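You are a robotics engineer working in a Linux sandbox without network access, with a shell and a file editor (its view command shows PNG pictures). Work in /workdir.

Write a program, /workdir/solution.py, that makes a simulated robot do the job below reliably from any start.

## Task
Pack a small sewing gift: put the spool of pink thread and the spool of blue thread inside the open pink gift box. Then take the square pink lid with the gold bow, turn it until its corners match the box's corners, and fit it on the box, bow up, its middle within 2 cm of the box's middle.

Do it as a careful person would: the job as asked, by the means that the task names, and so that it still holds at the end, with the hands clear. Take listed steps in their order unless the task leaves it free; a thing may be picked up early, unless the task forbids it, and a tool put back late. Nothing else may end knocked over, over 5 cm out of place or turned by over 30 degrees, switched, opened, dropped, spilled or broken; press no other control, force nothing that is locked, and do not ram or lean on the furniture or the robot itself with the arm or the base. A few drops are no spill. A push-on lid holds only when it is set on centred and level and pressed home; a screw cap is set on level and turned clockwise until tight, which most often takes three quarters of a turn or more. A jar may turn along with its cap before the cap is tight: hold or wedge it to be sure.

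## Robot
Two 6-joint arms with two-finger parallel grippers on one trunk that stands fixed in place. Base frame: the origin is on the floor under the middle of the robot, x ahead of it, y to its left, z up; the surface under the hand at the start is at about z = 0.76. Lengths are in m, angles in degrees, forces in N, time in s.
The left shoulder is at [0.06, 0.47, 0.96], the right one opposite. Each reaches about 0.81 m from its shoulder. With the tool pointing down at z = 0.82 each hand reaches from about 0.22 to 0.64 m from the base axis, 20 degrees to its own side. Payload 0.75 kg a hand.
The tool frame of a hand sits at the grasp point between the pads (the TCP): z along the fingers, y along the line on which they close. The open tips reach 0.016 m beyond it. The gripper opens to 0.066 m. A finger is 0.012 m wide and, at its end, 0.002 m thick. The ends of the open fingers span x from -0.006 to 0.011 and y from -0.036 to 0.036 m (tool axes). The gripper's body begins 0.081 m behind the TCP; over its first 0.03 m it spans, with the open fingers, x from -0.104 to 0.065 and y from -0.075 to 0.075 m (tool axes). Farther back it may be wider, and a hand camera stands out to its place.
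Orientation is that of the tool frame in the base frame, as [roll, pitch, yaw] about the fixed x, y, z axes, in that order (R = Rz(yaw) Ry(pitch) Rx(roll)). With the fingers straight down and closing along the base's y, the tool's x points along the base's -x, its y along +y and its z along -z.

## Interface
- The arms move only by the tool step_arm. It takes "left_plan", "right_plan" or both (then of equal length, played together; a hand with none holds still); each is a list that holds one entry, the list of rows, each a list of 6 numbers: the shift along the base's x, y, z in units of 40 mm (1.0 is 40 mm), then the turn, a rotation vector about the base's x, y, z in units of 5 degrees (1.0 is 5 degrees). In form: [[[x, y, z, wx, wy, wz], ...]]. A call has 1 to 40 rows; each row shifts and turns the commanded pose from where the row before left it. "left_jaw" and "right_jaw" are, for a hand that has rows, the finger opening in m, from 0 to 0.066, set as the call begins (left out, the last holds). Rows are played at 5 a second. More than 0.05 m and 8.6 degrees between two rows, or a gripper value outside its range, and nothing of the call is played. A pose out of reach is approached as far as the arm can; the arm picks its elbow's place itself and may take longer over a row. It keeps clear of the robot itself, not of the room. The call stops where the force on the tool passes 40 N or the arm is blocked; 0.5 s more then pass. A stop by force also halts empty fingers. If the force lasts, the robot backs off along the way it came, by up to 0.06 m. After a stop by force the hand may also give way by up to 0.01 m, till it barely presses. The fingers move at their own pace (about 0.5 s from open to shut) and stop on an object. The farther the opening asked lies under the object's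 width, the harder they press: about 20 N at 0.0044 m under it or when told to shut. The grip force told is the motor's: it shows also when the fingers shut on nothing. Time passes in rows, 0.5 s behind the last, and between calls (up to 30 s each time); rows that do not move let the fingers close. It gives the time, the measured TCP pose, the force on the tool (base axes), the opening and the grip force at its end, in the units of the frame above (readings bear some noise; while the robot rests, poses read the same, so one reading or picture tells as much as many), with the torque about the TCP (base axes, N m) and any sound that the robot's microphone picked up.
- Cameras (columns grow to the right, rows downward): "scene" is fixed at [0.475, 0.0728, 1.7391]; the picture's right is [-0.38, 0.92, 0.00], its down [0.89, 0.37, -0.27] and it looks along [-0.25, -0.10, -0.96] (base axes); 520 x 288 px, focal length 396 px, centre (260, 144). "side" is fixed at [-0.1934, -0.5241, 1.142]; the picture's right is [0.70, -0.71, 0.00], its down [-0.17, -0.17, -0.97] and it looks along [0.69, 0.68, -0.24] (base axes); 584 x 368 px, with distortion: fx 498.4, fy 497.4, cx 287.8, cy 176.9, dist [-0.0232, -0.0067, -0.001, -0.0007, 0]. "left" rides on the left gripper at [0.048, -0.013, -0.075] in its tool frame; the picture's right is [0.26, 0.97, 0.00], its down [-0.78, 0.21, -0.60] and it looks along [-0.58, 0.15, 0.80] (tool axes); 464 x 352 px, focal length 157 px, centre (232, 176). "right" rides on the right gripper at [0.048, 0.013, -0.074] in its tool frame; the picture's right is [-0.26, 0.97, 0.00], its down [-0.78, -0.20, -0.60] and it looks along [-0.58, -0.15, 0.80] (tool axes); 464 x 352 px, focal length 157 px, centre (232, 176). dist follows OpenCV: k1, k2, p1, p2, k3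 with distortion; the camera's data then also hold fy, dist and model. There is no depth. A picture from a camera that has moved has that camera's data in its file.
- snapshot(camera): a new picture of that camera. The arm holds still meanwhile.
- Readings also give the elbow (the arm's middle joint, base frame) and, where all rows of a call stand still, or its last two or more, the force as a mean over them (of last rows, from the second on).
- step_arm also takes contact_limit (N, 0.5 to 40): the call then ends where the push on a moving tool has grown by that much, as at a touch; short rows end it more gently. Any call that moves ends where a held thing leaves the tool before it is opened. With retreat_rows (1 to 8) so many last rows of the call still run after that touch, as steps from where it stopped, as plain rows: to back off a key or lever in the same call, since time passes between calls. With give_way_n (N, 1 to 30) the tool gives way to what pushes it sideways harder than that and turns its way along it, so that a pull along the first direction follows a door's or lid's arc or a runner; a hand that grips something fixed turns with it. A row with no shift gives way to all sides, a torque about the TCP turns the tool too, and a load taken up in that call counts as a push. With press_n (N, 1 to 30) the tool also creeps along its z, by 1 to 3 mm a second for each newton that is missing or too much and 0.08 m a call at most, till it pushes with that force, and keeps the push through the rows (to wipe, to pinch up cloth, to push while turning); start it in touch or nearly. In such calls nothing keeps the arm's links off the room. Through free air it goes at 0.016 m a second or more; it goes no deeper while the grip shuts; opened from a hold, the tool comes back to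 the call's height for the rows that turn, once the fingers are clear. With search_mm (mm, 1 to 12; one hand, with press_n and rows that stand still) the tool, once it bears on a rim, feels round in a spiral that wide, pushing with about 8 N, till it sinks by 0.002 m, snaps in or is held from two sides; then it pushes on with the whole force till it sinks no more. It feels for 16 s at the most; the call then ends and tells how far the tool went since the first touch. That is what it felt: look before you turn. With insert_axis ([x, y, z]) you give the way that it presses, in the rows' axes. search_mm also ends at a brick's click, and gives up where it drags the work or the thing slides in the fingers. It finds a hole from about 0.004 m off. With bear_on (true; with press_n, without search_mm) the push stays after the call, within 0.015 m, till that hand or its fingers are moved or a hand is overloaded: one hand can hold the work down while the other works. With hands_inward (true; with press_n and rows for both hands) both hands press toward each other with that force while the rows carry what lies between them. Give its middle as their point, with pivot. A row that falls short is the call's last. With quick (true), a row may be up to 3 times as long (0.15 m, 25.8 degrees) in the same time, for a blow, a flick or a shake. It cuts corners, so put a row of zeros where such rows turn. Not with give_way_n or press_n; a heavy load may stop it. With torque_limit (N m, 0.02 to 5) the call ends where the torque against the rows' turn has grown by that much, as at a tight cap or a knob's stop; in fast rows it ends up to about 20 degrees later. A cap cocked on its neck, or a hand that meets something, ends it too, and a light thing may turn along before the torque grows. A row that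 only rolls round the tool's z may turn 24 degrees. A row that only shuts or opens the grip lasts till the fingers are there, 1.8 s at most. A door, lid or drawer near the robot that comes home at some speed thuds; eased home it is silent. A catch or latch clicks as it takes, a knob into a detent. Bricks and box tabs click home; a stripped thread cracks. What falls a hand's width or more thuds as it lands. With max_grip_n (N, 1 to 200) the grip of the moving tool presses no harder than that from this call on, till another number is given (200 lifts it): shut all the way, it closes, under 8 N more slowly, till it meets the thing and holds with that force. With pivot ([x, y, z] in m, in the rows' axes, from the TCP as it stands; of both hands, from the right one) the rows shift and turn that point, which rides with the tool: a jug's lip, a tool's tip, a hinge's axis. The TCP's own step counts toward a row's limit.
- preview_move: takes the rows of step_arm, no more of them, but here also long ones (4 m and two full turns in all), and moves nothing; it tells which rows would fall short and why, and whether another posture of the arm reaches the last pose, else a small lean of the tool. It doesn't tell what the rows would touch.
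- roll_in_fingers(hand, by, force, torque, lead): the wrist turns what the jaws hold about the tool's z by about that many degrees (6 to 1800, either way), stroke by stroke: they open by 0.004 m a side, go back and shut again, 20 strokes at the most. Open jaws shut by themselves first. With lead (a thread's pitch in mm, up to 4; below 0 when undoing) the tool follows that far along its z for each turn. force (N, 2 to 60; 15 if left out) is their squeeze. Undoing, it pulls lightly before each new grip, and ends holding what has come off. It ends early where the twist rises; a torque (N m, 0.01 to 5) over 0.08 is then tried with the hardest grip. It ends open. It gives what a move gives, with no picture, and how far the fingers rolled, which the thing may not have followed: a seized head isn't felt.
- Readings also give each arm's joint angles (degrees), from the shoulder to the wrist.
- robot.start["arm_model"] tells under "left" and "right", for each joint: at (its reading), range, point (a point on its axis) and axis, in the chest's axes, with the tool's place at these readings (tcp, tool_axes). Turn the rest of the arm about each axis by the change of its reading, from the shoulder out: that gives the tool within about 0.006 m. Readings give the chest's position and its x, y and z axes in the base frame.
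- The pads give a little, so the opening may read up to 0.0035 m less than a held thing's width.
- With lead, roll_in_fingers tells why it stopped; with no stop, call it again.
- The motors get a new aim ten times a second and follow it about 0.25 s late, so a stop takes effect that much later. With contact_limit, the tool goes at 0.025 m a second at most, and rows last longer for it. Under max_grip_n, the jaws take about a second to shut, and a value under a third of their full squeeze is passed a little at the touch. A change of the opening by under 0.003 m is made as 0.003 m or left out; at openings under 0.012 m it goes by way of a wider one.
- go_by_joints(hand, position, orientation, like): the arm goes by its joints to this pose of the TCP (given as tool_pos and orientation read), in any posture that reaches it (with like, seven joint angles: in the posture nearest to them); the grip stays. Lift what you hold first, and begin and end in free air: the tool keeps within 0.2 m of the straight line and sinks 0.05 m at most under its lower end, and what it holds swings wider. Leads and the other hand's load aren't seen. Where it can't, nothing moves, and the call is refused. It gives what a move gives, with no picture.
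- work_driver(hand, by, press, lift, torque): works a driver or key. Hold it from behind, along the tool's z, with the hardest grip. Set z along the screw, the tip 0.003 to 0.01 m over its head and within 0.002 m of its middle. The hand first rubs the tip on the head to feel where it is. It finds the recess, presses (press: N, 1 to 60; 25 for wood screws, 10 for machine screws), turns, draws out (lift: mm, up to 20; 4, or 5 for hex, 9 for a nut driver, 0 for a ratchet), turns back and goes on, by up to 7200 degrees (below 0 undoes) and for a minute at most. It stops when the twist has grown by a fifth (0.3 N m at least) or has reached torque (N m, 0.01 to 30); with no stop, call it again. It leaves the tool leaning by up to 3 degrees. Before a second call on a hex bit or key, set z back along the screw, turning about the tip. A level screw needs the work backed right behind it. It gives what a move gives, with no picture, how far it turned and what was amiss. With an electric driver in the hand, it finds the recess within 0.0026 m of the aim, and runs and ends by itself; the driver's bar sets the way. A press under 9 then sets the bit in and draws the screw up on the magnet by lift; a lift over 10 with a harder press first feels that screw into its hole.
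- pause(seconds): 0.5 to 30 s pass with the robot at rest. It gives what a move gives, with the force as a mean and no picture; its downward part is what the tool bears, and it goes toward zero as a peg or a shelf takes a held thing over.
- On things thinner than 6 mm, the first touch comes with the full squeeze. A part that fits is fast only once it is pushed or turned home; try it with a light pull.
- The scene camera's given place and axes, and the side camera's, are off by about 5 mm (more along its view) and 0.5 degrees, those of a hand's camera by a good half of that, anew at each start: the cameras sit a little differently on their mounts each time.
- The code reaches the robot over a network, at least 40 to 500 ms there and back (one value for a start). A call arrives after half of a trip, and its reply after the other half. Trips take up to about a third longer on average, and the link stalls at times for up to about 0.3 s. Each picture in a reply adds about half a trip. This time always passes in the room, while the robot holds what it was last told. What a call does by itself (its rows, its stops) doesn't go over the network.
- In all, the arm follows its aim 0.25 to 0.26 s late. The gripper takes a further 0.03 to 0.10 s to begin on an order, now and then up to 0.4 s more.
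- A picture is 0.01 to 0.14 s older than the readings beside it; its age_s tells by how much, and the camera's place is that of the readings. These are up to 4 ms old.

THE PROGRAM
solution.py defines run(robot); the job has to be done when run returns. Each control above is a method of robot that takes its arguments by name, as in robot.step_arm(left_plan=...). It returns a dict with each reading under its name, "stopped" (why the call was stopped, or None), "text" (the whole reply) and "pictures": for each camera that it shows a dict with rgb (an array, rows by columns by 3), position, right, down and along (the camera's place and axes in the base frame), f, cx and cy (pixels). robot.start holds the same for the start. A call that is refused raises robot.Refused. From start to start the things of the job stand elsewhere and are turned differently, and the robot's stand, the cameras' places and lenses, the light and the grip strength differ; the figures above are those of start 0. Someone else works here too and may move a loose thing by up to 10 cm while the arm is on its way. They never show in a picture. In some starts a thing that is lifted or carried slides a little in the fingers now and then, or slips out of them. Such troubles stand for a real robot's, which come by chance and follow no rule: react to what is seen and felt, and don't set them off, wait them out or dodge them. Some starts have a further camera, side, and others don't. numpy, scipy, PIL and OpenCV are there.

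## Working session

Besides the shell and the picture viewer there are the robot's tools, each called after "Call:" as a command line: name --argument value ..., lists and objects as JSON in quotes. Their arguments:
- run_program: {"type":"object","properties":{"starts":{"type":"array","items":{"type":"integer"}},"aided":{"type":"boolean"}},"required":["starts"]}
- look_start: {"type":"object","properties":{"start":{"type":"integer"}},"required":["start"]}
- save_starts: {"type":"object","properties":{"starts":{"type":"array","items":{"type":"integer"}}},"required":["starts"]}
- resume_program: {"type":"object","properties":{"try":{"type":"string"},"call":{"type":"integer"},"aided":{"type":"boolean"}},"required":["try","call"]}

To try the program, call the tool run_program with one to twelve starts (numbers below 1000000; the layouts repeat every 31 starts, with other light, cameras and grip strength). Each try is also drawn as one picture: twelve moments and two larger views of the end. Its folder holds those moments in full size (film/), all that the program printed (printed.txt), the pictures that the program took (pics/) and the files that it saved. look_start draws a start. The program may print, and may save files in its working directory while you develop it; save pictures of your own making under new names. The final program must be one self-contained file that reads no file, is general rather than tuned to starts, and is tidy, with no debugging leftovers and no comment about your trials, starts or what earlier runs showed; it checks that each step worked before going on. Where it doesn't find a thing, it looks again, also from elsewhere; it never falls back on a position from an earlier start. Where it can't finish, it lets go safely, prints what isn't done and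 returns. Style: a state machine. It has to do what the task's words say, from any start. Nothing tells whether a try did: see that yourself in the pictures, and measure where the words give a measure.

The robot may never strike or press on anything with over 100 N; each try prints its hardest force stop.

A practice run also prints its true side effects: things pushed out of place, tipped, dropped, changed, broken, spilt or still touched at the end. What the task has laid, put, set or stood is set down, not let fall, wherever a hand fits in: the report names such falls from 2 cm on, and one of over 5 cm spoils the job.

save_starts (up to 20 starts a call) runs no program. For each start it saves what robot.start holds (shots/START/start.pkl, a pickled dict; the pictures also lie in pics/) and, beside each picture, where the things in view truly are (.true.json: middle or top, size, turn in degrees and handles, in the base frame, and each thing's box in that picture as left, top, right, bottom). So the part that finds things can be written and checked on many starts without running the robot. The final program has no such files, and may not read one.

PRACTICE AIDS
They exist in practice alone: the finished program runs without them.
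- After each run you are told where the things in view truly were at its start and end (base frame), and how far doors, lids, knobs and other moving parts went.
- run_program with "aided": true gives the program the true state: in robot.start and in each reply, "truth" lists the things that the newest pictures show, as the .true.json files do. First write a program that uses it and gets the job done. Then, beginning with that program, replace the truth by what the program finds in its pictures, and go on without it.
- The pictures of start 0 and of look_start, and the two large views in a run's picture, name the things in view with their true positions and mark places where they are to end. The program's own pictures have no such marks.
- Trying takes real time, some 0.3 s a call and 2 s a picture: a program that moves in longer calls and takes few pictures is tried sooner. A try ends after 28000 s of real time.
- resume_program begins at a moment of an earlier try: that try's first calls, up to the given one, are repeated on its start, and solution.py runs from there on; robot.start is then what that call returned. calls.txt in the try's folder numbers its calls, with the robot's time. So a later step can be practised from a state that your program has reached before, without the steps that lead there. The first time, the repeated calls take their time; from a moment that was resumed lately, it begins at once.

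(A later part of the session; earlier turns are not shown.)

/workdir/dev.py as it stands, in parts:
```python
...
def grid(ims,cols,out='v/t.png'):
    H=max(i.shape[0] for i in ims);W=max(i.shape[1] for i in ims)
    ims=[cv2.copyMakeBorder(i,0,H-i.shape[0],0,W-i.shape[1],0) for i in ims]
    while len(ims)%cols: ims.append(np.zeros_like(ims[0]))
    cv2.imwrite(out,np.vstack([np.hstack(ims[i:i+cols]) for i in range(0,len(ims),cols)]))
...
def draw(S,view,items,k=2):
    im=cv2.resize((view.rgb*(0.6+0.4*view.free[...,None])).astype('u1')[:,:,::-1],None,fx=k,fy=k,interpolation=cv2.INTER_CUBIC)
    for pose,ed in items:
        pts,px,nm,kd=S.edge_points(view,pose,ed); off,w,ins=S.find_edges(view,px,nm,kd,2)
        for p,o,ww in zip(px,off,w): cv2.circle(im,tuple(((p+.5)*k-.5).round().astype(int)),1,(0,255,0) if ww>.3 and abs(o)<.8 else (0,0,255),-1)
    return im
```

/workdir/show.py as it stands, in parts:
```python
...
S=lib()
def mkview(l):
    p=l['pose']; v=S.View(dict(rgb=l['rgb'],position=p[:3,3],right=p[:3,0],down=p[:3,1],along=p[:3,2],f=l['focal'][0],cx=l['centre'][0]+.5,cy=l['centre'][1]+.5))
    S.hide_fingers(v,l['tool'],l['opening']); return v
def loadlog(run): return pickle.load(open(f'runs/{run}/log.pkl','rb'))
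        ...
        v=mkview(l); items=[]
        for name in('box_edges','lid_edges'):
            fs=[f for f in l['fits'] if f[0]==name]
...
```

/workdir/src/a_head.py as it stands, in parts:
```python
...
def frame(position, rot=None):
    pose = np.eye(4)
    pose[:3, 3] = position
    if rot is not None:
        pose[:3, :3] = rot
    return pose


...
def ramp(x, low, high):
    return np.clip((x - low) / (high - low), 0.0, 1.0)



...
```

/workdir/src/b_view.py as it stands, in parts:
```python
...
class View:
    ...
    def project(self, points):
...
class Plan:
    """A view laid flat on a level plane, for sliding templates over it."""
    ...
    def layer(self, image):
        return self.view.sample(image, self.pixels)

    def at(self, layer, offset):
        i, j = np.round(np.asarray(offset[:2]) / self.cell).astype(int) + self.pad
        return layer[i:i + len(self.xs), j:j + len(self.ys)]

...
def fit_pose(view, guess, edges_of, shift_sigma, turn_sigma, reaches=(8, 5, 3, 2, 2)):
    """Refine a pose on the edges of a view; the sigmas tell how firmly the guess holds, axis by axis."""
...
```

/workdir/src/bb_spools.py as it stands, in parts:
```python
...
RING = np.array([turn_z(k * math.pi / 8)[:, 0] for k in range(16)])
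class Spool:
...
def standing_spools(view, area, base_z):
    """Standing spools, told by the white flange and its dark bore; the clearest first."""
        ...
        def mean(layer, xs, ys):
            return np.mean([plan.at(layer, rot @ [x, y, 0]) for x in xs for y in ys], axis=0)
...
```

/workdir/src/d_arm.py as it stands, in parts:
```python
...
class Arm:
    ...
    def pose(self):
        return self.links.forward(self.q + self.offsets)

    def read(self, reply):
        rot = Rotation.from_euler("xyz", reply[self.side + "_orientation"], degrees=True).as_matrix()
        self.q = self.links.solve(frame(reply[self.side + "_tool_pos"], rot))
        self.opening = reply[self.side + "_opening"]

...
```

View /workdir/v/t.png

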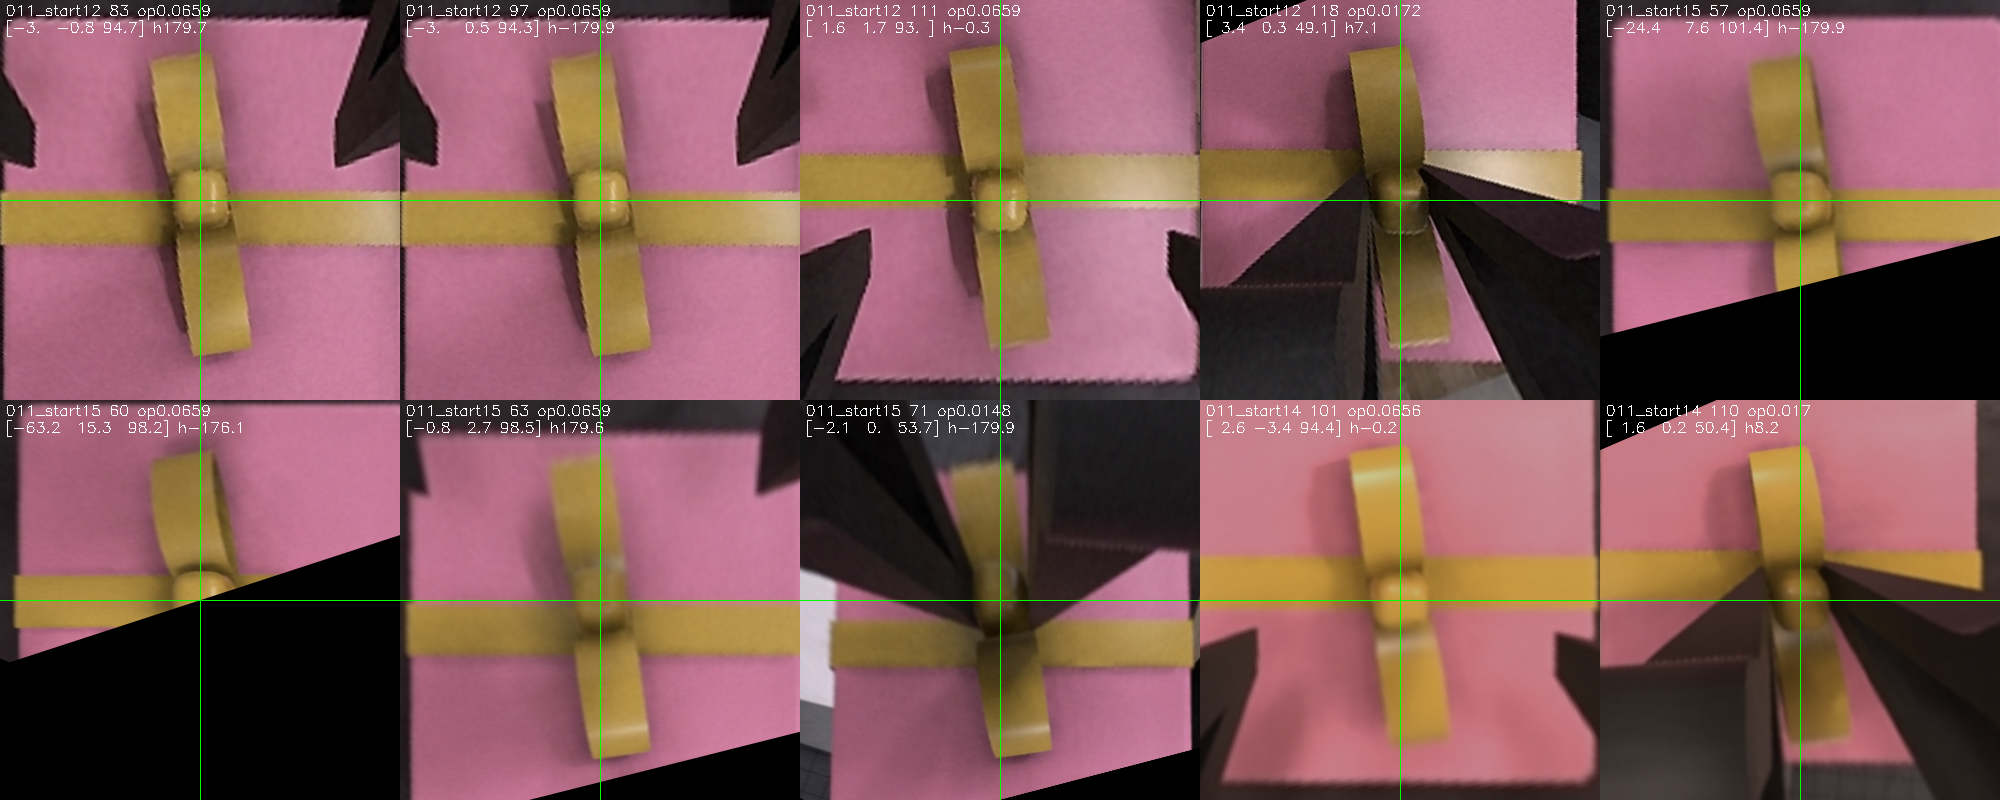

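Call:
run_program --starts '[20,21,22,23,24,25,26,27,28,29,30,33]' --aided true

```text
start 20: the program ran to its end; ended at 171 s after 86 calls; force stops 0; side effects: none; picture: runs/012_start20/film.png
truly, at the start (base frame, m): thread spool middle [0.395, -0.327, 0.781], turned -7.0 degrees; gift box top [0.408, -0.003, 0.764], turned -75.0 degrees; thread spool middle [0.231, -0.111, 0.781], turned 87.0 degrees; box lid middle [0.381, 0.324, 0.786], turned 121.0 degrees; gift box middle [0.408, -0.003, 0.808], turned -75.0 degrees; thread spool middle [0.345, -0.314, 0.781], turned -90.0 degrees; orange stitched napkin middle [0.679, 0.197, 0.775], its own corners [[0.542, 0.321, 0.775], [0.55, 0.078, 0.775], [0.799, 0.082, 0.776], [0.791, 0.325, 0.775]], 100% lying open; felt pressing board middle [0.675, 0.2, 0.768], turned -90.0 degrees
truly, at the end (base frame, m): thread spool middle [0.391, -0.011, 0.785], turned 1.0 degrees; thread spool middle [0.442, 0.003, 0.785], turned 8.0 degrees; box lid middle [0.412, -0.007, 0.857], turned 106.0 degrees; gift box middle [0.411, -0.006, 0.808], turned -74.0 degrees; thread spool middle [0.345, -0.314, 0.781], turned -90.0 degrees; left clip lever middle [0.562, -0.352, 0.788], turned to -1.4 degrees (shut -29.0, open 20.0); binder clip middle [0.549, -0.344, 0.78], turned -123.0 degrees
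truly, parts that move: left clip lever turns from -29 (shut) to 20 (open) degrees: -1.4 at the start, -1.4 to -1.4 on the way, -1.4 at the end; napkin box lid turns from 0 (shut) to 150 (open) degrees: -0 at the start, -0 to -0 on the way, -0 at the end
Done: both spools are in the box and the lid is on.
sur ib fs as ts ib ps ib fs as ts ib ps ib fl tl wb bl sl rl cl fin t171.2

start 21: the program ran to its end; ended at 261 s after 146 calls; force stops 0; side effects: none; picture: runs/012_start21/film.png
truly, at the start (base frame, m): thread spool middle [0.413, -0.08, 0.781], turned 102.0 degrees; gift box top [0.359, 0.118, 0.764], turned 55.0 degrees; thread spool middle [0.329, -0.154, 0.781], turned 49.0 degrees; box lid middle [0.364, 0.349, 0.786], turned 123.0 degrees; gift box middle [0.359, 0.118, 0.808], turned 55.0 degrees; thread spool middle [0.384, -0.17, 0.781], turned -90.0 degrees; left clip lever middle [0.562, -0.252, 0.788], turned to -1.4 degrees (shut -29.0, open 20.0); binder clip middle [0.549, -0.244, 0.78], turned -123.0 degrees
truly, at the end (base frame, m): thread spool middle [0.384, 0.102, 0.785], turned 156.0 degrees; thread spool middle [0.342, 0.129, 0.785], turned 141.0 degrees; box lid middle [0.361, 0.116, 0.857], turned 145.0 degrees; gift box middle [0.36, 0.116, 0.808], turned 55.0 degrees; right clip lever middle [0.564, -0.63, 0.788], turned to -1.3 degrees (shut -29.0, open 20.0); binder clip middle [0.551, -0.639, 0.78], turned -52.0 degrees
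truly, parts that move: left clip lever turns from -29 (shut) to 20 (open) degrees: -1.4 at the start, -1.4 to -1.4 on the way, -1.4 at the end; napkin box lid turns from 0 (shut) to 150 (open) degrees: -0 at the start, -0 to -0 on the way, -0 at the end; right clip lever turns from -29 (shut) to 20 (open) degrees: -1.3 at the start, -1.3 to -1.3 on the way, -1.3 at the end
Done: both spools are in the box and the lid is on.
sur ib fs as ts ib ps ho as ts sur ib fs as ts ib ps ib fs as ts ib ps ho as ts ib ps ib fl tl wb bl sl rl cl fin t260.8

start 22: the program ran to its end; ended at 214 s after 130 calls; force stops 0; side effects: none; picture: runs/012_start22/film.png
truly, at the start (base frame, m): thread spool middle [0.407, -0.103, 0.781], turned 23.0 degrees; gift box top [0.389, 0.051, 0.764], turned -165.0 degrees; thread spool middle [0.236, 0.024, 0.781], turned 20.0 degrees; box lid middle [0.275, 0.331, 0.786], turned 97.0 degrees; gift box middle [0.389, 0.051, 0.808], turned -165.0 degrees; thread spool middle [0.345, -0.195, 0.781], turned -90.0 degrees; left clip lever middle [0.562, -0.352, 0.788], turned to -1.4 degrees (shut -29.0, open 20.0); binder clip middle [0.549, -0.344, 0.78], turned -123.0 degrees; ink pencil middle [0.687, -0.138, 0.768], turned -90.0 degrees; ink pencil middle [0.69, -0.149, 0.768], turned -90.0 degrees; ink pencil middle [0.688, -0.159, 0.768], turned -90.0 degrees; ink pencil middle [0.687, -0.17, 0.768], turned -90.0 degrees; ink pencil middle [0.69, -0.18, 0.768], turned -90.0 degrees
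truly, at the end (base frame, m): thread spool middle [0.4, 0.024, 0.785], turned 36.0 degrees; thread spool middle [0.389, 0.072, 0.785], turned 13.0 degrees; box lid middle [0.392, 0.048, 0.857], turned 105.0 degrees; gift box middle [0.392, 0.049, 0.808], turned -165.0 degrees; thread spool middle [0.345, -0.195, 0.781], turned -90.0 degrees; left clip lever middle [0.562, -0.352, 0.788], turned to -1.4 degrees (shut -29.0, open 20.0); binder clip middle [0.549, -0.344, 0.78], turned -123.0 degrees
truly, parts that move: left clip lever turns from -29 (shut) to 20 (open) degrees: -1.4 at the start, -1.4 to -1.4 on the way, -1.4 at the end; right clip lever turns from -29 (shut) to 20 (open) degrees: -1.3 at the start, -1.3 to -1.3 on the way, -1.3 at the end
Done: both spools are in the box and the lid is on.
sur ib fs as ts ib ps ho as ts ts ts ts ts ib ps ib fs as ts ib ps ib fl tl wb bl sl rl cl fin t214.1

start 23: the program ran to its end; ended at 186 s after 109 calls; force stops 0; side effects: none; picture: runs/012_start23/film.png
truly, at the start (base frame, m): thread spool middle [0.332, -0.174, 0.781], turned 151.0 degrees; gift box top [0.276, 0.085, 0.764], turned 13.0 degrees; thread spool middle [0.398, -0.214, 0.781], turned 91.0 degrees; box lid middle [0.306, 0.278, 0.786], turned -158.0 degrees; gift box middle [0.276, 0.085, 0.808], turned 13.0 degrees; thread spool middle [0.345, -0.294, 0.781], turned -90.0 degrees; left clip lever middle [0.562, -0.252, 0.788], turned to -1.4 degrees (shut -29.0, open 20.0); binder clip middle [0.549, -0.244, 0.78], turned -123.0 degrees; ink pencil middle [0.687, -0.133, 0.768], turned -90.0 degrees; ink pencil middle [0.687, -0.102, 0.768], turned -90.0 degrees; ink pencil middle [0.688, -0.123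, 0.768], turned -90.0 degrees; ink pencil middle [0.69, -0.112, 0.768], turned -90.0 degrees; ink pencil middle [0.688, -0.091, 0.768], turned -90.0 degrees; ink pencil middle [0.687, -0.07, 0.768], turned -90.0 degrees; ink pencil middle [0.69, -0.08, 0.768], turned -90.0 degrees; ink pencil middle [0.688, -0.059, 0.768], turned -90.0 degrees
truly, at the end (base frame, m): thread spool middle [0.282, 0.064, 0.785], turned -152.0 degrees; thread spool middle [0.274, 0.103, 0.785], turned 130.0 degrees; box lid middle [0.278, 0.082, 0.857], turned 103.0 degrees; gift box middle [0.278, 0.083, 0.808], turned 13.0 degrees; thread spool middle [0.345, -0.294, 0.781], turned -90.0 degrees; right clip lever middle [0.564, -0.63, 0.788], turned to -1.3 degrees (shut -29.0, open 20.0); binder clip middle [0.552, -0.639, 0.78], turned -52.0 degrees
truly, parts that move: left clip lever turns from -29 (shut) to 20 (open) degrees: -1.4 at the start, -1.4 to -1.4 on the way, -1.4 at the end; right clip lever turns from -29 (shut) to 20 (open) degrees: -1.3 at the start, -1.3 to -1.3 on the way, -1.3 at the end; napkin box lid turns from 0 (shut) to 150 (open) degrees: -0 at the start, -0 to -0 on the way, -0 at the end
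Done: both spools are in the box and the lid is on.
sur ib fs as ts ib ps ib fs as ts ib ps ho as ts ib ps ib fl tl wb bl sl rl cl fin t186.1

start 24: the program ran to its end; ended at 263 s after 141 calls; force stops 0; side effects: none; picture: runs/012_start24/film.png
truly, at the start (base frame, m): thread spool middle [0.405, -0.135, 0.781], turned 55.0 degrees; gift box top [0.303, 0.107, 0.764], turned 134.0 degrees; thread spool middle [0.229, -0.049, 0.781], turned 87.0 degrees; box lid middle [0.288, 0.314, 0.786], turned -29.0 degrees; gift box middle [0.303, 0.107, 0.808], turned 134.0 degrees; thread spool middle [0.345, -0.2, 0.781], turned -90.0 degrees; left clip lever middle [0.562, -0.252, 0.788], turned to -1.4 degrees (shut -29.0, open 20.0); binder clip middle [0.549, -0.244, 0.78], turned -123.0 degrees; ink pencil middle [0.687, -0.102, 0.768], turned -90.0 degrees; ink pencil middle [0.687, -0.07, 0.768], turned -90.0 degrees; ink pencil middle [0.688, -0.091, 0.768], turned -90.0 degrees; orange stitched napkin middle [0.679, 0.297, 0.775], its own corners [[0.542, 0.421, 0.775], [0.55, 0.178, 0.775], [0.799, 0.182, 0.776], [0.791, 0.425, 0.775]], 100% lying open; ink pencil middle [0.687, -0.133, 0.768], turned -90.0 degrees; ink pencil middle [0.688, -0.123, 0.768], turned -90.0 degrees; ink pencil middle [0.69, -0.08, 0.768], turned -90.0 degrees; ink pencil middle [0.688, -0.059, 0.768], turned -90.0 degrees
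truly, at the end (base frame, m): thread spool middle [0.315, 0.091, 0.785], turned 171.0 degrees; thread spool middle [0.288, 0.119, 0.785], turned 28.0 degrees; box lid middle [0.304, 0.104, 0.857], turned -45.0 degrees; gift box middle [0.303, 0.105, 0.808], turned 134.0 degrees; right clip lever middle [0.564, -0.63, 0.788], turned to -1.3 degrees (shut -29.0, open 20.0); binder clip middle [0.552, -0.639, 0.78], turned -52.0 degrees; thread spool middle [0.345, -0.2, 0.781], turned -90.0 degrees
truly, parts that move: left clip lever turns from -29 (shut) to 20 (open) degrees: -1.4 at the start, -1.4 to -1.4 on the way, -1.4 at the end; right clip lever turns from -29 (shut) to 20 (open) degrees: -1.3 at the start, -1.3 to -1.3 on the way, -1.3 at the end
Done: both spools are in the box and the lid is on.
sur ib fs as ts ib ps ho ho as ts ib ps ib fs as ts sur ib fs as ts ib ps ho as ts ib ps ib fl tl wb bl sl rl cl fin t262.8

start 25: the program ran to its end; ended at 214 s after 109 calls; force stops 0; side effects: none; picture: runs/012_start25/film.png
truly, at the start (base frame, m): thread spool middle [0.384, -0.134, 0.781], turned 93.0 degrees; gift box top [0.33, 0.061, 0.764], turned 168.0 degrees; thread spool middle [0.346, -0.188, 0.781], turned 0.0 degrees; box lid middle [0.28, 0.276, 0.786], turned -108.0 degrees; gift box middle [0.33, 0.061, 0.808], turned 168.0 degrees; thread spool middle [0.345, -0.335, 0.781], turned -90.0 degrees; orange stitched napkin middle [0.679, 0.297, 0.775], its own corners [[0.542, 0.421, 0.775], [0.55, 0.178, 0.775], [0.799, 0.182, 0.776], [0.791, 0.425, 0.775]], 100% lying open; felt pressing board middle [0.675, 0.3, 0.768], turned -90.0 degrees
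truly, at the end (base frame, m): thread spool middle [0.327, 0.036, 0.785], turned 123.0 degrees; thread spool middle [0.335, 0.078, 0.785], turned -72.0 degrees; box lid middle [0.33, 0.056, 0.857], turned -102.0 degrees; gift box middle [0.33, 0.057, 0.808], turned 168.0 degrees; thread spool middle [0.345, -0.335, 0.781], turned -90.0 degrees; right clip lever middle [0.564, -0.63, 0.788], turned to -1.3 degrees (shut -29.0, open 20.0); binder clip middle [0.552, -0.639, 0.78], turned -52.0 degrees
truly, parts that move: right clip lever turns from -29 (shut) to 20 (open) degrees: -1.3 at the start, -1.3 to -1.3 on the way, -1.3 at the end; left clip lever turns from -29 (shut) to 20 (open) degrees: -1.4 at the start, -1.4 to -1.4 on the way, -1.4 at the end; napkin box lid turns from 0 (shut) to 150 (open) degrees: -0 at the start, -0 to -0 on the way, -0 at the end
Done: both spools are in the box and the lid is on.
sur ib fs as ts ib ps ib fs as ts ib ps ho as ts ib ps ib fl tl wb bl sl rl cl fin t214.3

start 26: the program ran to its end; ended at 142 s after 87 calls; force stops 0; side effects: none; picture: runs/012_start26/film.png
truly, at the start (base frame, m): thread spool middle [0.34, -0.127, 0.781], turned 52.0 degrees; gift box top [0.278, 0.015, 0.764], turned -107.0 degrees; thread spool middle [0.309, -0.193, 0.781], turned -42.0 degrees; box lid middle [0.394, 0.212, 0.786], turned -107.0 degrees; gift box middle [0.278, 0.015, 0.808], turned -107.0 degrees; thread spool middle [0.345, -0.259, 0.781], turned -90.0 degrees; left clip lever middle [0.562, -0.252, 0.788], turned to -1.4 degrees (shut -29.0, open 20.0); binder clip middle [0.549, -0.244, 0.78], turned -123.0 degrees
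truly, at the end (base frame, m): thread spool middle [0.286, 0.03, 0.785], turned 43.0 degrees; thread spool middle [0.273, -0.008, 0.785], turned -18.0 degrees; box lid middle [0.278, 0.011, 0.857], turned -108.0 degrees; gift box middle [0.278, 0.012, 0.808], turned -108.0 degrees; thread spool middle [0.345, -0.259, 0.781], turned -90.0 degrees; right clip lever middle [0.564, -0.63, 0.788], turned to -1.3 degrees (shut -29.0, open 20.0); binder clip middle [0.552, -0.639, 0.78], turned -52.0 degrees
truly, parts that move: left clip lever turns from -29 (shut) to 20 (open) degrees: -1.4 at the start, -1.4 to -1.4 on the way, -1.4 at the end; napkin box lid turns from 0 (shut) to 150 (open) degrees: -0 at the start, -0 to -0 on the way, -0 at the end; right clip lever turns from -29 (shut) to 20 (open) degrees: -1.3 at the start, -1.3 to -1.3 on the way, -1.3 at the end
Done: both spools are in the box and the lid is on.
sur ib fs as ts ib ps ib fs as ts ib ps ib fl tl wb bl sl rl cl fin t142.4

start 27: the program ran to its end; ended at 241 s after 115 calls; force stops 0; side effects: none; picture: runs/012_start27/film.png
truly, at the start (base frame, m): thread spool middle [0.28, -0.034, 0.781], turned 178.0 degrees; gift box top [0.33, 0.11, 0.764], turned -80.0 degrees; thread spool middle [0.237, -0.032, 0.781], turned -90.0 degrees; box lid middle [0.294, 0.404, 0.786], turned 132.0 degrees; gift box middle [0.33, 0.11, 0.808], turned -80.0 degrees; thread spool middle [0.345, -0.199, 0.781], turned -90.0 degrees
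truly, at the end (base frame, m): thread spool middle [0.334, 0.087, 0.785], turned 166.0 degrees; thread spool middle [0.329, 0.128, 0.785], turned -143.0 degrees; box lid middle [0.332, 0.107, 0.857], turned 100.0 degrees; gift box middle [0.332, 0.108, 0.808], turned -80.0 degrees; thread spool middle [0.345, -0.199, 0.781], turned -90.0 degrees; binder clip middle [0.549, -0.344, 0.78], turned -123.0 degrees; right clip lever middle [0.564, -0.73, 0.788], turned to -1.3 degrees (shut -29.0, open 20.0)
truly, parts that move: right clip lever turns from -29 (shut) to 20 (open) degrees: -1.3 at the start, -1.3 to -1.3 on the way, -1.3 at the end; left clip lever turns from -29 (shut) to 20 (open) degrees: -1.4 at the start, -1.4 to -1.4 on the way, -1.4 at the end
Done: both spools are in the box and the lid is on.
sur ib fs as ts sur ib fs as ts ib ps ib fs as ts sur ib fs as ts ib ps ib fl tl wb bl sl rl cl fin t240.6

start 28: the program ran to its end; ended at 194 s after 86 calls; force stops 0; side effects: none; picture: runs/012_start28/film.png
truly, at the start (base frame, m): thread spool middle [0.465, -0.193, 0.781], turned -157.0 degrees; gift box top [0.362, -0.035, 0.764], turned -79.0 degrees; thread spool middle [0.246, -0.061, 0.781], turned 61.0 degrees; box lid middle [0.356, 0.293, 0.786], turned -138.0 degrees; gift box middle [0.362, -0.035, 0.808], turned -79.0 degrees; thread spool middle [0.345, -0.296, 0.781], turned -90.0 degrees; left clip lever middle [0.562, -0.302, 0.788], turned to -1.4 degrees (shut -29.0, open 20.0); binder clip middle [0.549, -0.294, 0.78], turned -123.0 degrees
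truly, at the end (base frame, m): thread spool middle [0.365, -0.015, 0.785], turned -90.0 degrees; thread spool middle [0.37, -0.059, 0.785], turned 142.0 degrees; box lid middle [0.366, -0.039, 0.857], turned 101.0 degrees; gift box middle [0.366, -0.038, 0.808], turned -79.0 degrees; thread spool middle [0.345, -0.296, 0.781], turned -90.0 degrees; right clip lever middle [0.564, -0.68, 0.788], turned to -1.3 degrees (shut -29.0, open 20.0); binder clip middle [0.552, -0.689, 0.78], turned -52.0 degrees
truly, parts that move: left clip lever turns from -29 (shut) to 20 (open) degrees: -1.4 at the start, -1.4 to -1.4 on the way, -1.4 at the end; right clip lever turns from -29 (shut) to 20 (open) degrees: -1.3 at the start, -1.3 to -1.3 on the way, -1.3 at the end; napkin box lid turns from 0 (shut) to 150 (open) degrees: -0 at the start, -0 to -0 on the way, -0 at the end
Done: both spools are in the box and the lid is on.
sur ib fs as ts ib ps ib fs as ts ib ps ib fl tl wb bl sl rl cl fin t193.8

start 29: the program ran to its end; ended at 149 s after 89 calls; force stops 0; side effects: none; picture: runs/012_start29/film.png
truly, at the start (base frame, m): thread spool middle [0.456, -0.135, 0.781], turned 147.0 degrees; gift box top [0.341, 0.004, 0.764], turned 146.0 degrees; thread spool middle [0.374, -0.122, 0.781], turned -153.0 degrees; box lid middle [0.288, 0.266, 0.786], turned -137.0 degrees; gift box middle [0.341, 0.004, 0.808], turned 146.0 degrees; thread spool middle [0.345, -0.277, 0.781], turned -90.0 degrees; left clip lever middle [0.562, -0.302, 0.788], turned to -1.4 degrees (shut -29.0, open 20.0); binder clip middle [0.549, -0.294, 0.78], turned -123.0 degrees
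truly, at the end (base frame, m): thread spool middle [0.328, -0.016, 0.785], turned 162.0 degrees; thread spool middle [0.351, 0.018, 0.785], turned 154.0 degrees; box lid middle [0.343, 0.002, 0.857], turned -34.0 degrees; gift box middle [0.342, 0.002, 0.808], turned 146.0 degrees; thread spool middle [0.345, -0.277, 0.781], turned -90.0 degrees; right clip lever middle [0.564, -0.68, 0.788], turned to -1.3 degrees (shut -29.0, open 20.0); binder clip middle [0.552, -0.689, 0.78], turned -52.0 degrees
truly, parts that move: left clip lever turns from -29 (shut) to 20 (open) degrees: -1.4 at the start, -1.4 to -1.4 on the way, -1.4 at the end; right clip lever turns from -29 (shut) to 20 (open) degrees: -1.3 at the start, -1.3 to -1.3 on the way, -1.3 at the end
Done: both spools are in the box and the lid is on.
sur ib fs as ts ib ps ib fs as ts ib ps ib fl tl tl wb bl sl rl cl fin t149.1

start 30: the program ran to its end; ended at 244 s after 129 calls; force stops 0; side effects: none; picture: runs/012_start30/film.png
truly, at the start (base frame, m): thread spool middle [0.4, -0.094, 0.781], turned -70.0 degrees; gift box top [0.368, 0.049, 0.764], turned 2.0 degrees; thread spool middle [0.252, -0.173, 0.781], turned 63.0 degrees; box lid middle [0.377, 0.285, 0.786], turned 72.0 degrees; gift box middle [0.368, 0.049, 0.808], turned 2.0 degrees; thread spool middle [0.376, -0.27, 0.781], turned -90.0 degrees
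truly, at the end (base frame, m): thread spool middle [0.371, 0.017, 0.785], turned -86.0 degrees; thread spool middle [0.369, 0.07, 0.785], turned 41.0 degrees; box lid middle [0.368, 0.048, 0.857], turned 91.0 degrees; gift box middle [0.369, 0.048, 0.808], turned 1.0 degrees; thread spool middle [0.376, -0.27, 0.781], turned -90.0 degrees; left clip lever middle [0.562, -0.352, 0.788], turned to -1.4 degrees (shut -29.0, open 20.0); binder clip middle [0.549, -0.344, 0.78], turned -123.0 degrees
truly, parts that move: left clip lever turns from -29 (shut) to 20 (open) degrees: -1.4 at the start, -1.4 to -1.4 on the way, -1.4 at the end
Done: both spools are in the box and the lid is on.
sur ib fs as ts ib ps ho as ts ib ps ib fs as ts ib ps ho as ts ib ps ib fl tl wb bl sl rl cl fin t244.3

start 33: the program ran to its end; ended at 161 s after 90 calls; force stops 0; side effects: none; picture: runs/012_start33/film.png
truly, at the start (base frame, m): thread spool middle [0.452, 0.012, 0.781], turned 14.0 degrees; gift box top [0.319, 0.066, 0.764], turned 72.0 degrees; thread spool middle [0.283, -0.063, 0.781], turned 67.0 degrees; box lid middle [0.334, 0.252, 0.786], turned -70.0 degrees; gift box middle [0.319, 0.066, 0.808], turned 72.0 degrees; thread spool middle [0.345, -0.189, 0.781], turned -90.0 degrees; orange stitched napkin middle [0.679, 0.197, 0.775], its own corners [[0.542, 0.321, 0.775], [0.55, 0.078, 0.775], [0.799, 0.082, 0.776], [0.791, 0.325, 0.775]], 100% lying open; felt pressing board middle [0.675, 0.2, 0.768], turned -90.0 degrees
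truly, at the end (base frame, m): thread spool middle [0.335, 0.059, 0.785], turned 75.0 degrees; thread spool middle [0.299, 0.071, 0.785], turned 71.0 degrees; box lid middle [0.319, 0.064, 0.857], turned -107.0 degrees; gift box middle [0.319, 0.065, 0.808], turned 72.0 degrees; left clip lever middle [0.562, -0.352, 0.788], turned to -1.4 degrees (shut -29.0, open 20.0); thread spool middle [0.345, -0.189, 0.781], turned -90.0 degrees; binder clip middle [0.549, -0.344, 0.78], turned -123.0 degrees
truly, parts that move: left clip lever turns from -29 (shut) to 20 (open) degrees: -1.4 at the start, -1.4 to -1.4 on the way, -1.4 at the end; right clip lever turns from -29 (shut) to 20 (open) degrees: -1.3 at the start, -1.3 to -1.3 on the way, -1.3 at the end
Done: both spools are in the box and the lid is on.
sur ib fs as ts ib ps ib fs as ts ib ps ib fl tl wb bl sl rl cl fin t160.7
```

```bash
cd /workdir && cat > t11.py <<'E'
import re,sys
for run in sys.argv[1:]:
    blks=open(f'runs/{run}/notes.txt').read().split('== ')[1:]
    for i,b in enumerate(blks):
        nx=blks[i+1].split()[0] if i+1<len(blks) else ''
        if b.startswith(('take_spool','approach_spool','hand_over')) and nx in('survey','recover',b.split()[0]):
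            prev=[l for l in blks[i-1].split('\n') if 'pic' in l or 'spools' in l][-2:]
            print(run,b.split('\n')[0],'->',nx)
            for l in prev+[l for l in b.split('\n') if 'pic' in l or 'spools' in l or '!!' in l]: print('    ',re.sub(r'y-?\d+t0|box\[.*?\]|spool(?=\[)|, 781','',l).strip()[:150])
E
python3 t11.py 012_start21 012_start22 012_start24 012_start27 011_start11 010_start5
```

```text
012_start21 take_spool left call 32 t60.0 -> survey
     pic 32 left [266, -22] [329, -154]  [384, -170]
     spools ['pink[265.2 -18. ]', 'blue[ 324.4 -147.7]']
     pic 35 left [257, -95] [329, -154]  [384, -170]
     spools ['blue[ 324.6 -149.5]']
012_start22 take_spool left call 33 t60.2 -> take_spool
     pic 33 left [238, -64] [236, 24]  [345, -195]
     spools ['pink[242.9 -60.4]', 'yellow[ 350.  -191.8]', 'blue[240.8  27. ]']
     pic 36 left [271, -120] [236, 24]  [345, -195]
     spools ['pink[ 269.1 -108.3]', 'yellow[ 347.6 -191. ]']
012_start22 take_spool left call 36 t64.4 -> take_spool
     pic 36 left [271, -120] [236, 24]  [345, -195]
     spools ['pink[ 269.1 -108.3]', 'yellow[ 347.6 -191. ]']
     pic 39 left [287, -148] [236, 24]  [345, -195]
     spools ['pink[ 288.5 -141.3]', 'yellow[ 346.5 -189.1]']
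012_start22 take_spool left call 39 t68.8 -> take_spool
     pic 39 left [287, -148] [236, 24]  [345, -195]
     spools ['pink[ 288.5 -141.3]', 'yellow[ 346.5 -189.1]']
     pic 42 left [287, -148] [236, 24]  [345, -195]
     spools ['yellow[ 347.5 -189.9]', 'pinkL[ 290.5 -143.3]']
012_start22 take_spool left call 42 t73.3 -> take_spool
     pic 42 left [287, -148] [236, 24]  [345, -195]
     spools ['yellow[ 347.5 -189.9]', 'pinkL[ 290.5 -143.3]']
     pic 45 left [287, -148] [236, 24]  [345, -195]
     spools ['pink[ 290.3 -145.7]', 'yellow[ 347.9 -191.9]']
012_start24 hand_over right call 18 t33.5 -> hand_over
     pic 20 right [238, -30, 936]y80t13 [229, -49]  [345, -200]
     spools ['None[227.3 -51.6]']
012_start24 take_spool left call 57 t112.5 -> survey
     pic 57 left [315, 93, 785] [229, -49]  [345, -200]
     spools ['blue[228.3 -50.7]']
     pic 60 left [315, 93, 785] [239, -109]  [345, -200]
     spools []
012_start27 take_spool left call 12 t30.3 -> survey
     pic 12 left [280, -34] [237, -32]  [345, -199]
     spools ['blue[232.8 -29.5]', 'pink[275.6 -31.9]']
     pic 15 left [284, -91] [237, -32]  [345, -199]
     spools []
012_start27 take_spool left call 49 t116.7 -> survey
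     pic 49 left [332, 89, 785] [237, -32]  [345, -199]
     spools ['blue[228.8 -30.4]']
     pic 52 left [332, 89, 785] [237, -32]  [345, -199]
     spools []
011_start11 take_spool right call 31 t54.5 -> take_spool
     pic 31 right [387, 13, 785] [381, -126]  [345, -310]
     spools ['blue[ 374.5 -122.6]']
     pic 34 right [387, 13, 785] [331, -83]  [345, -310]
     spools ['blue[326.1 -77.5]']
010_start5 hand_over right call 19 t39.4 -> hand_over
     pic 21 right [239, -72, 934]y21t12 [324, -130]  [345, -267]
     spools ['blue[ 320.8 -132.8]']
```

```bash
cd /workdir && cat > show2.py <<'E'
from show import *
k=float(sys.argv[2]); ims=[]
for spec in sys.argv[3:]:
    run,ns=spec.split(':'); ns=list(map(int,ns.split(',')))
    for l in loadlog(run):
        if l['n'] in ns:
            v=mkview(l); items=[]
            for name in('box_edges','lid_edges'):
                fs=[f for f in l['fits'] if f[0]==name]
                if fs: items.append((v.pose@max(fs,key=lambda f:f[2]*f[3])[1],getattr(S,name)))
            im=draw(S,v,items,k)
            for p,c,ly in l['spools']:
                w=v.pose@p; px=v.project(w[:3,3]+[0,0,.017 if ly else .043]); cv2.putText(im,(c or '?')[0]+('L' if ly else ''),tuple((px*k).astype(int)),0,.6,(0,0,255),2)
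            im=im[:int(im.shape[0]*.7)]; cv2.putText(im,f"{run} {l['n']} {l['state']}",(5,15),0,.5,(0,255,255),1); ims.append(im)
grid(ims,int(sys.argv[1]))
E
python3 show2.py 3 1.4 012_start22:39,42,45 012_start27:15,52 012_start24:60
```

```text
(no output)
```

View /workdir/v/t.png

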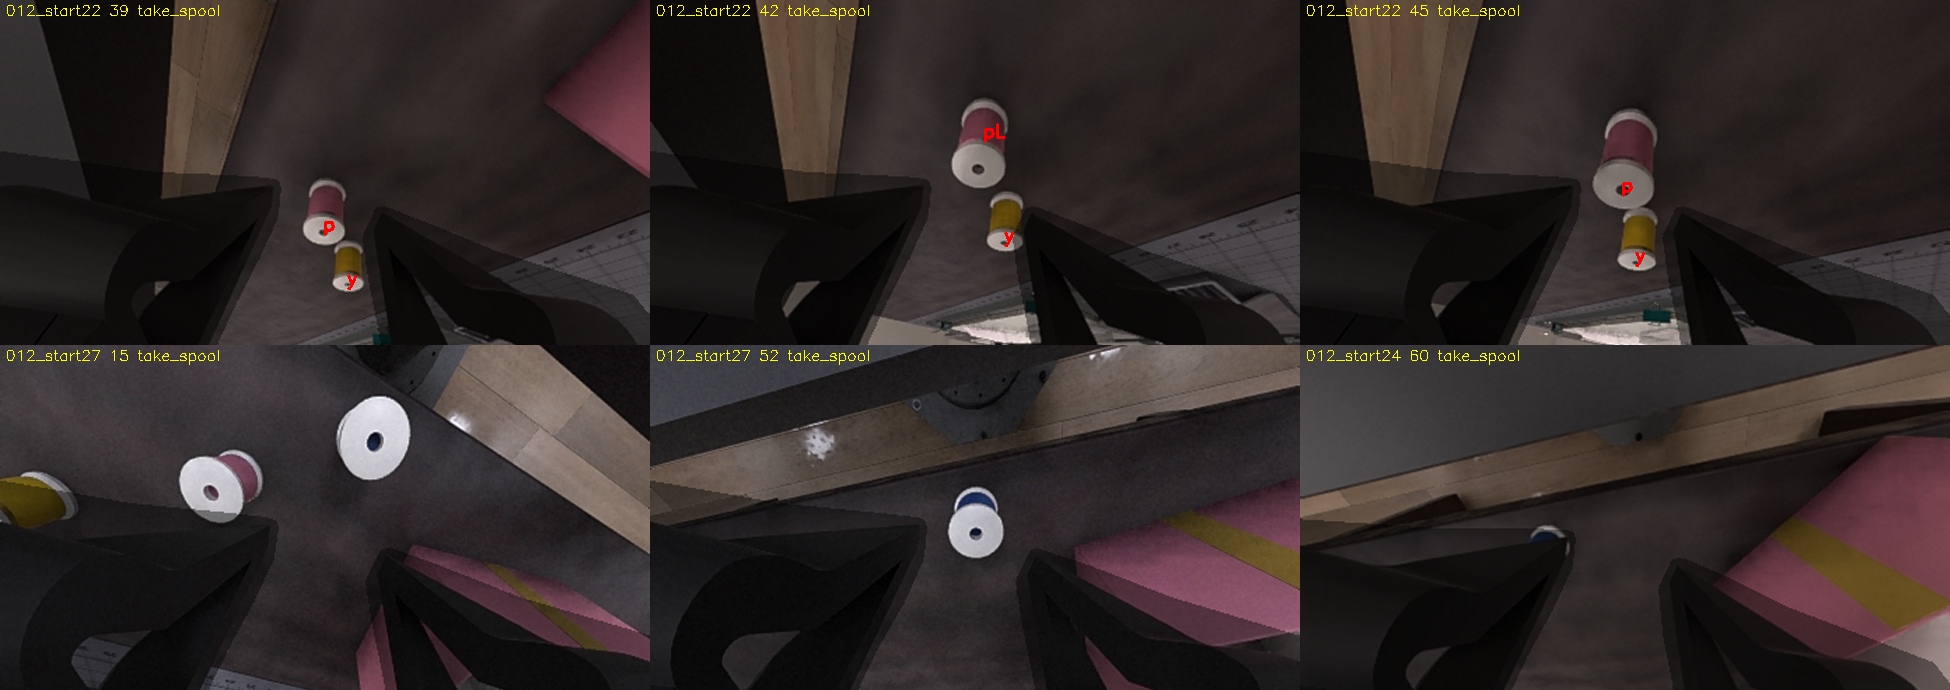

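```bash
cd /workdir && cat > t12.py <<'E'
from show import *
import re,os
def truth(run):
    txt=open(f'runs/{run}/notes.txt').read()
    return {int(m[0]):[np.array(list(map(float,t))) for t in re.findall(r'spool\[(\d+), (-?\d+), (\d+)\]',m[1])] for m in re.findall(r'pic (\d+) \w+ (.*)',txt)}
if __name__=='__main__':
  for run in [os.path.basename(r) for p in sys.argv[1:] for r in sorted(glob.glob('runs/'+p+'*'))]:
    T=truth(run); out=run+' '
    for l in loadlog(run):
        if l['state']!='take_spool': continue
        v=mkview(l); tcp=l['tool'][:3,3]
        t=min(T[l['n']],key=lambda t:np.hypot(*(t[:2]/1000-tcp[:2])))/1000
        if np.hypot(*(t[:2]-tcp[:2]))>.065: continue
        fs=[S.fit_pose(v,S.frame([t[0]+dx,t[1]+dy,.76]),S.flange_edges,[.004,.004,.01],.01,(8,5,3,2,2)) for dx in(-.007,0,.007) for dy in(-.007,0,.007)]
        f=max(fs,key=lambda f:f.count)
        out+=f" | {l['n']}{l['side'][0]} s{f.support:.2f} dz{(f.pose[2,3]-.76)*1000:.1f}"
    print(out)
E
python3 t12.py 010 011 012; grep -E "anchor|==|grip" runs/012_start27/notes.txt | cut -c1-130 | head -40
```

```text
010_start10  | 11r s1.00 dz-0.4 | 33r s1.00 dz-1.0
010_start4  | 11r s1.00 dz-3.1 | 32r s1.00 dz4.1 | 53l s1.00 dz-2.1
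010_start5  | 11r s1.00 dz-1.1 | 37l s1.00 dz-2.6 | 59r s1.00 dz-0.6 | 80l s1.00 dz-3.5
010_start7  | 11r s1.00 dz-1.2 | 34l s1.00 dz-3.4 | 58r s1.00 dz-0.9 | 78l s1.00 dz-3.3
011_start11  | 12r s1.00 dz-3.8 | 34r s1.00 dz6.8 | 37r s1.00 dz4.6 | 59l s1.00 dz-2.3
011_start12  | 15l s0.97 dz-2.7 | 39r s1.00 dz-1.0 | 60l s1.00 dz-1.6
011_start13  | 12r s1.00 dz-2.0 | 34r s1.00 dz-0.8
011_start14  | 12r s1.00 dz-1.1 | 35l s1.00 dz-2.9 | 58r s1.00 dz-0.9 | 78l s1.00 dz-2.8
011_start15  | 12r s1.00 dz-1.1 | 34r s1.00 dz-1.4
011_start17  | 12r s1.00 dz-4.0 | 38l s1.00 dz-4.0 | 61r s1.00 dz-2.9 | 82l s1.00 dz-4.3
011_start18  | 12r s1.00 dz0.0 | 38l s1.00 dz-2.7 | 61r s1.00 dz-0.6 | 81l s1.00 dz-3.0
011_start19  | 12r s1.00 dz0.5 | 35l s1.00 dz-3.3 | 60r s1.00 dz0.0 | 81l s1.00 dz-2.5
011_start4  | 12r s1.00 dz-3.4 | 37r s1.00 dz4.1 | 61l s1.00 dz-1.7
011_start8  | 12r s1.00 dz-0.2 | 34r s1.00 dz-0.8
012_start20  | 12r s1.00 dz-1.1 | 34r s1.00 dz-1.3
012_start21  | 12r s1.00 dz-0.7 | 48l s0.94 dz-1.9 | 72r s1.00 dz-0.5 | 93l s1.00 dz-0.5
012_start22  | 12r s1.00 dz-0.9 | 39l s0.97 dz-4.9 | 42l s0.97 dz-4.0 | 45l s0.91 dz-0.2 | 48l s0.94 dz-1.0 | 76l s1.00 dz-1.5
012_start23  | 12r s1.00 dz-2.1 | 34r s1.00 dz-2.3 | 56l s1.00 dz-3.8
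012_start24  | 12r s1.00 dz-1.0 | 36l s1.00 dz-2.3 | 60l s0.00 dz0.0 | 72r s1.00 dz-1.0 | 92l s1.00 dz-2.2
012_start25  | 12r s1.00 dz-2.5 | 34r s1.00 dz-2.6 | 58l s1.00 dz-0.6
012_start26  | 12r s1.00 dz-1.2 | 34r s1.00 dz-1.3
012_start27  | 15l s0.88 dz0.1 | 28l s0.94 dz-2.7 | 52l s1.00 dz0.2 | 65l s1.00 dz0.5
012_start28  | 14r s1.00 dz-3.3 | 36r s1.00 dz-2.4
012_start29  | 12r s1.00 dz-2.8 | 34r s1.00 dz-2.0
012_start30  | 12r s1.00 dz-0.4 | 34l s1.00 dz-2.9 | 58r s1.00 dz-1.0 | 78l s0.97 dz-1.3
012_start33  | 15l s0.91 dz0.7 | 40l s0.97 dz-2.0
== survey right call 0 t0
== inspect_box right call 3 t6.1
    anchor (317.9 114.4 761.2 y10.0 t0.3) off [-0.3 -0.4  0.   3.9 -0.3  2.7] mount [-4.6 -1.2  0.8]
== find_spool right call 5 t11.7
== approach_spool right call 7 t16.9
    anchor (325.3 112.0 760.2 y9.6 t0.3) off [-0.4 -0.4  0.6 -0.6 -0.8 -1.2] mount [-4.8  0.7  5.2]
== take_spool left call 12 t30.3
== survey left call 15 t36.1
== inspect_box left call 17 t43.0
    anchor (322.3 110.1 760.1 y9.6 t0.2) off [-1.  -0.5  0.7 -0.5 -0.9 -1.8] mount [-4.8  0.7  5.2]
== find_spool left call 19 t48.0
== approach_spool right call 22 t57.0
== take_spool left call 25 t67.8
  grip 31 0.0 0.0229 (273.5 -92.8 796.1 h-69 l16.0) spool[282, -91, 782]y178t1 spool[237, -32, 781]y-90t0 box[330, 110, 808]y-80t0
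== inspect_box left call 32 t78.5
    anchor (322.6 109.7 760.2 y9.6 t0.2) off [-1.  -0.5  0.8 -0.4 -1.  -1.8] mount [-4.7  0.6  5.2]
== pack_spool left call 34 t81.8
  grip 40 0.04 0.0399 (326.7 84.5 801.2 h-81 l10.1) spool[332, 89, 785]y166t0 spool[237, -32, 781]y-90t0 box[330, 110, 808]y-80t0 
== inspect_box left call 41 t94.9
    anchor (323.0 109.6 760.0 y9.6 t0.1) off [-1.1 -0.5  0.8 -0.4 -1.  -1.9] mount [-4.9  0.7  5.5]
== find_spool left call 43 t97.3
== approach_spool right call 46 t107.5
== take_spool left call 49 t116.7
== survey left call 52 t121.4
== inspect_box left call 54 t128.2
    anchor (321.5 109.0 759.7 y9.6 t0.2) off [-1.3 -0.6  0.9 -0.4 -0.9 -2.1] mount [-4.9  0.7  5.5]
== find_spool left call 56 t133.2
== approach_spool right call 59 t143.4
== take_spool left call 62 t152.6
  grip 68 0.0 0.0229 (228.5 -33.0 796.1 h-27 l0.0) spool[332, 89, 785]y166t0 spool[237, -33, 781]y-90t0 box[330, 110, 808]y-80t0 s
== inspect_box left call 69 t163.7
    anchor (321.2 108.7 760.1 y9.6 t0.2) off [-1.3 -0.6  0.9 -0.3 -1.  -2.1] mount [-4.9  0.7  5.5]
== pack_spool left call 71 t166.9
  grip 77 0.04 0.0399 (319.4 127.3 800.0 h-81 l0.3) spool[332, 89, 785]y166t0 spool[327, 130, 785]y-144t0 box[330, 110, 808]y-80t0
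== inspect_box left call 78 t179.8
    anchor (321.7 108.9 759.9 y9.7 t0.1) off [-1.3 -0.6  0.9 -0.3 -1.  -2.1] mount [-4.9  0.7  5.5]
== find_lid left call 80 t182.7
    anchor (289.0 399.8 758.7 y132.0 t0.2) off [-1.5 -0.7  0.9 -0.6 -0.8 -2.2] mount [-4.9  0.7  5.5]
== take_lid left call 84 t190.7
    anchor (289.0 399.3 760.4 y132.0 t0.2) off [-1.4 -0.8  0.9 -0.6 -0.9 -2.2] mount [-4.9  0.7  5.5]
```

```bash
cd /workdir && cat > t13.py <<'E'
from t12 import *
ims=[]
for run,n in(('012_start22',42),('012_start27',15),('012_start27',52)):
    l=[l for l in loadlog(run) if l['n']==n][0]; v=mkview(l)
    fr=np.unpackbits(l['free'])[:352*464].reshape(352,464); ims.append((l['rgb'][:,:,::-1]*(.4+.6*fr[...,None])).astype('u1'))
    area,z=l['area']; print(run,n,area,[ (s.colour,s.place) for s in S.standing_spools(v,area,z)])
    plan = S.Plan(v, area, z + .043, 0.0015, 0.03); white=plan.layer(v.white); RING=S.RING; ramp=S.ramp
    tops = np.array([plan.at(white, 0.009 * o) for o in RING]); bes = np.array([plan.at(white, 0.0175 * o) for o in RING])
    dim,lev=np.percentile(tops,(10,50),axis=0); a=np.mean(ramp(tops-bes,.03,.25),axis=0); b=ramp(dim-lev,-.3,-.12); c=ramp(dim-plan.at(white,(0,0)),.03,.2); d=ramp(lev,4.1,4.5)
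    sc=a*b*c*d; i,j=np.unravel_index(sc.argmax(),sc.shape); print(sc.max(),a[i,j],b[i,j],c[i,j],d[i,j],(sc>sc.max()-.01).sum(),plan.xs[i]*1000,plan.ys[j]*1000)
    for re_ in((3,2),(5,3,2),(8,5,3,2)):
        f=S.fit_pose(v,S.frame([plan.xs[i],plan.ys[j],z]),S.flange_edges,[.004,.004,1e-4],.01,re_); print('  ',re_,f.support,f.count,f.pose[:3,3]*1000)
grid(ims,3)
E
python3 t13.py
```

```text
012_start22 42 [(np.float64(0.14850826460536048), np.float64(0.4285082646053605)), (np.float64(-0.2812804771287592), np.float64(-0.001280477128759172))] [('yellow', array([ 0.35, -0.19,  0.76]))]
1.0 1.0 1.0 1.0 1.0 22 288.00826460536064 -146.2804771287591
   (3, 2) 0.34375 11 [ 288.98 -145.    760.  ]
   (5, 3, 2) 0.875 28 [ 289.32 -143.17  760.  ]
   (8, 5, 3, 2) 0.90625 29 [ 289.31 -143.2   760.  ]
012_start27 15 [(np.float64(0.1355812832891201), np.float64(0.41558128328912014)), (np.float64(-0.17193001597413907), np.float64(0.10806998402586096))] []
1.0 1.0 1.0 1.0 1.0 29 231.5812832891202 -30.930015974138943
   (3, 2) 0.15625 5 [231.41 -30.98 760.  ]
   (5, 3, 2) 0.15625 5 [231.42 -30.98 760.  ]
   (8, 5, 3, 2) 0.875 28 [234.25 -29.68 760.01]
012_start27 52 [(np.float64(0.08875651423860872), np.float64(0.3687565142386088)), (np.float64(-0.1703812340799537), np.float64(0.10961876592004632))] []
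1.0 1.0 1.0 1.0 1.0 10 226.75651423860884 -32.38123407995358
   (3, 2) 0.28125 9 [229.21 -31.23 760.  ]
   (5, 3, 2) 1.0 32 [229.71 -31.02 760.01]
   (8, 5, 3, 2) 1.0 32 [229.71 -31.02 760.01]
```

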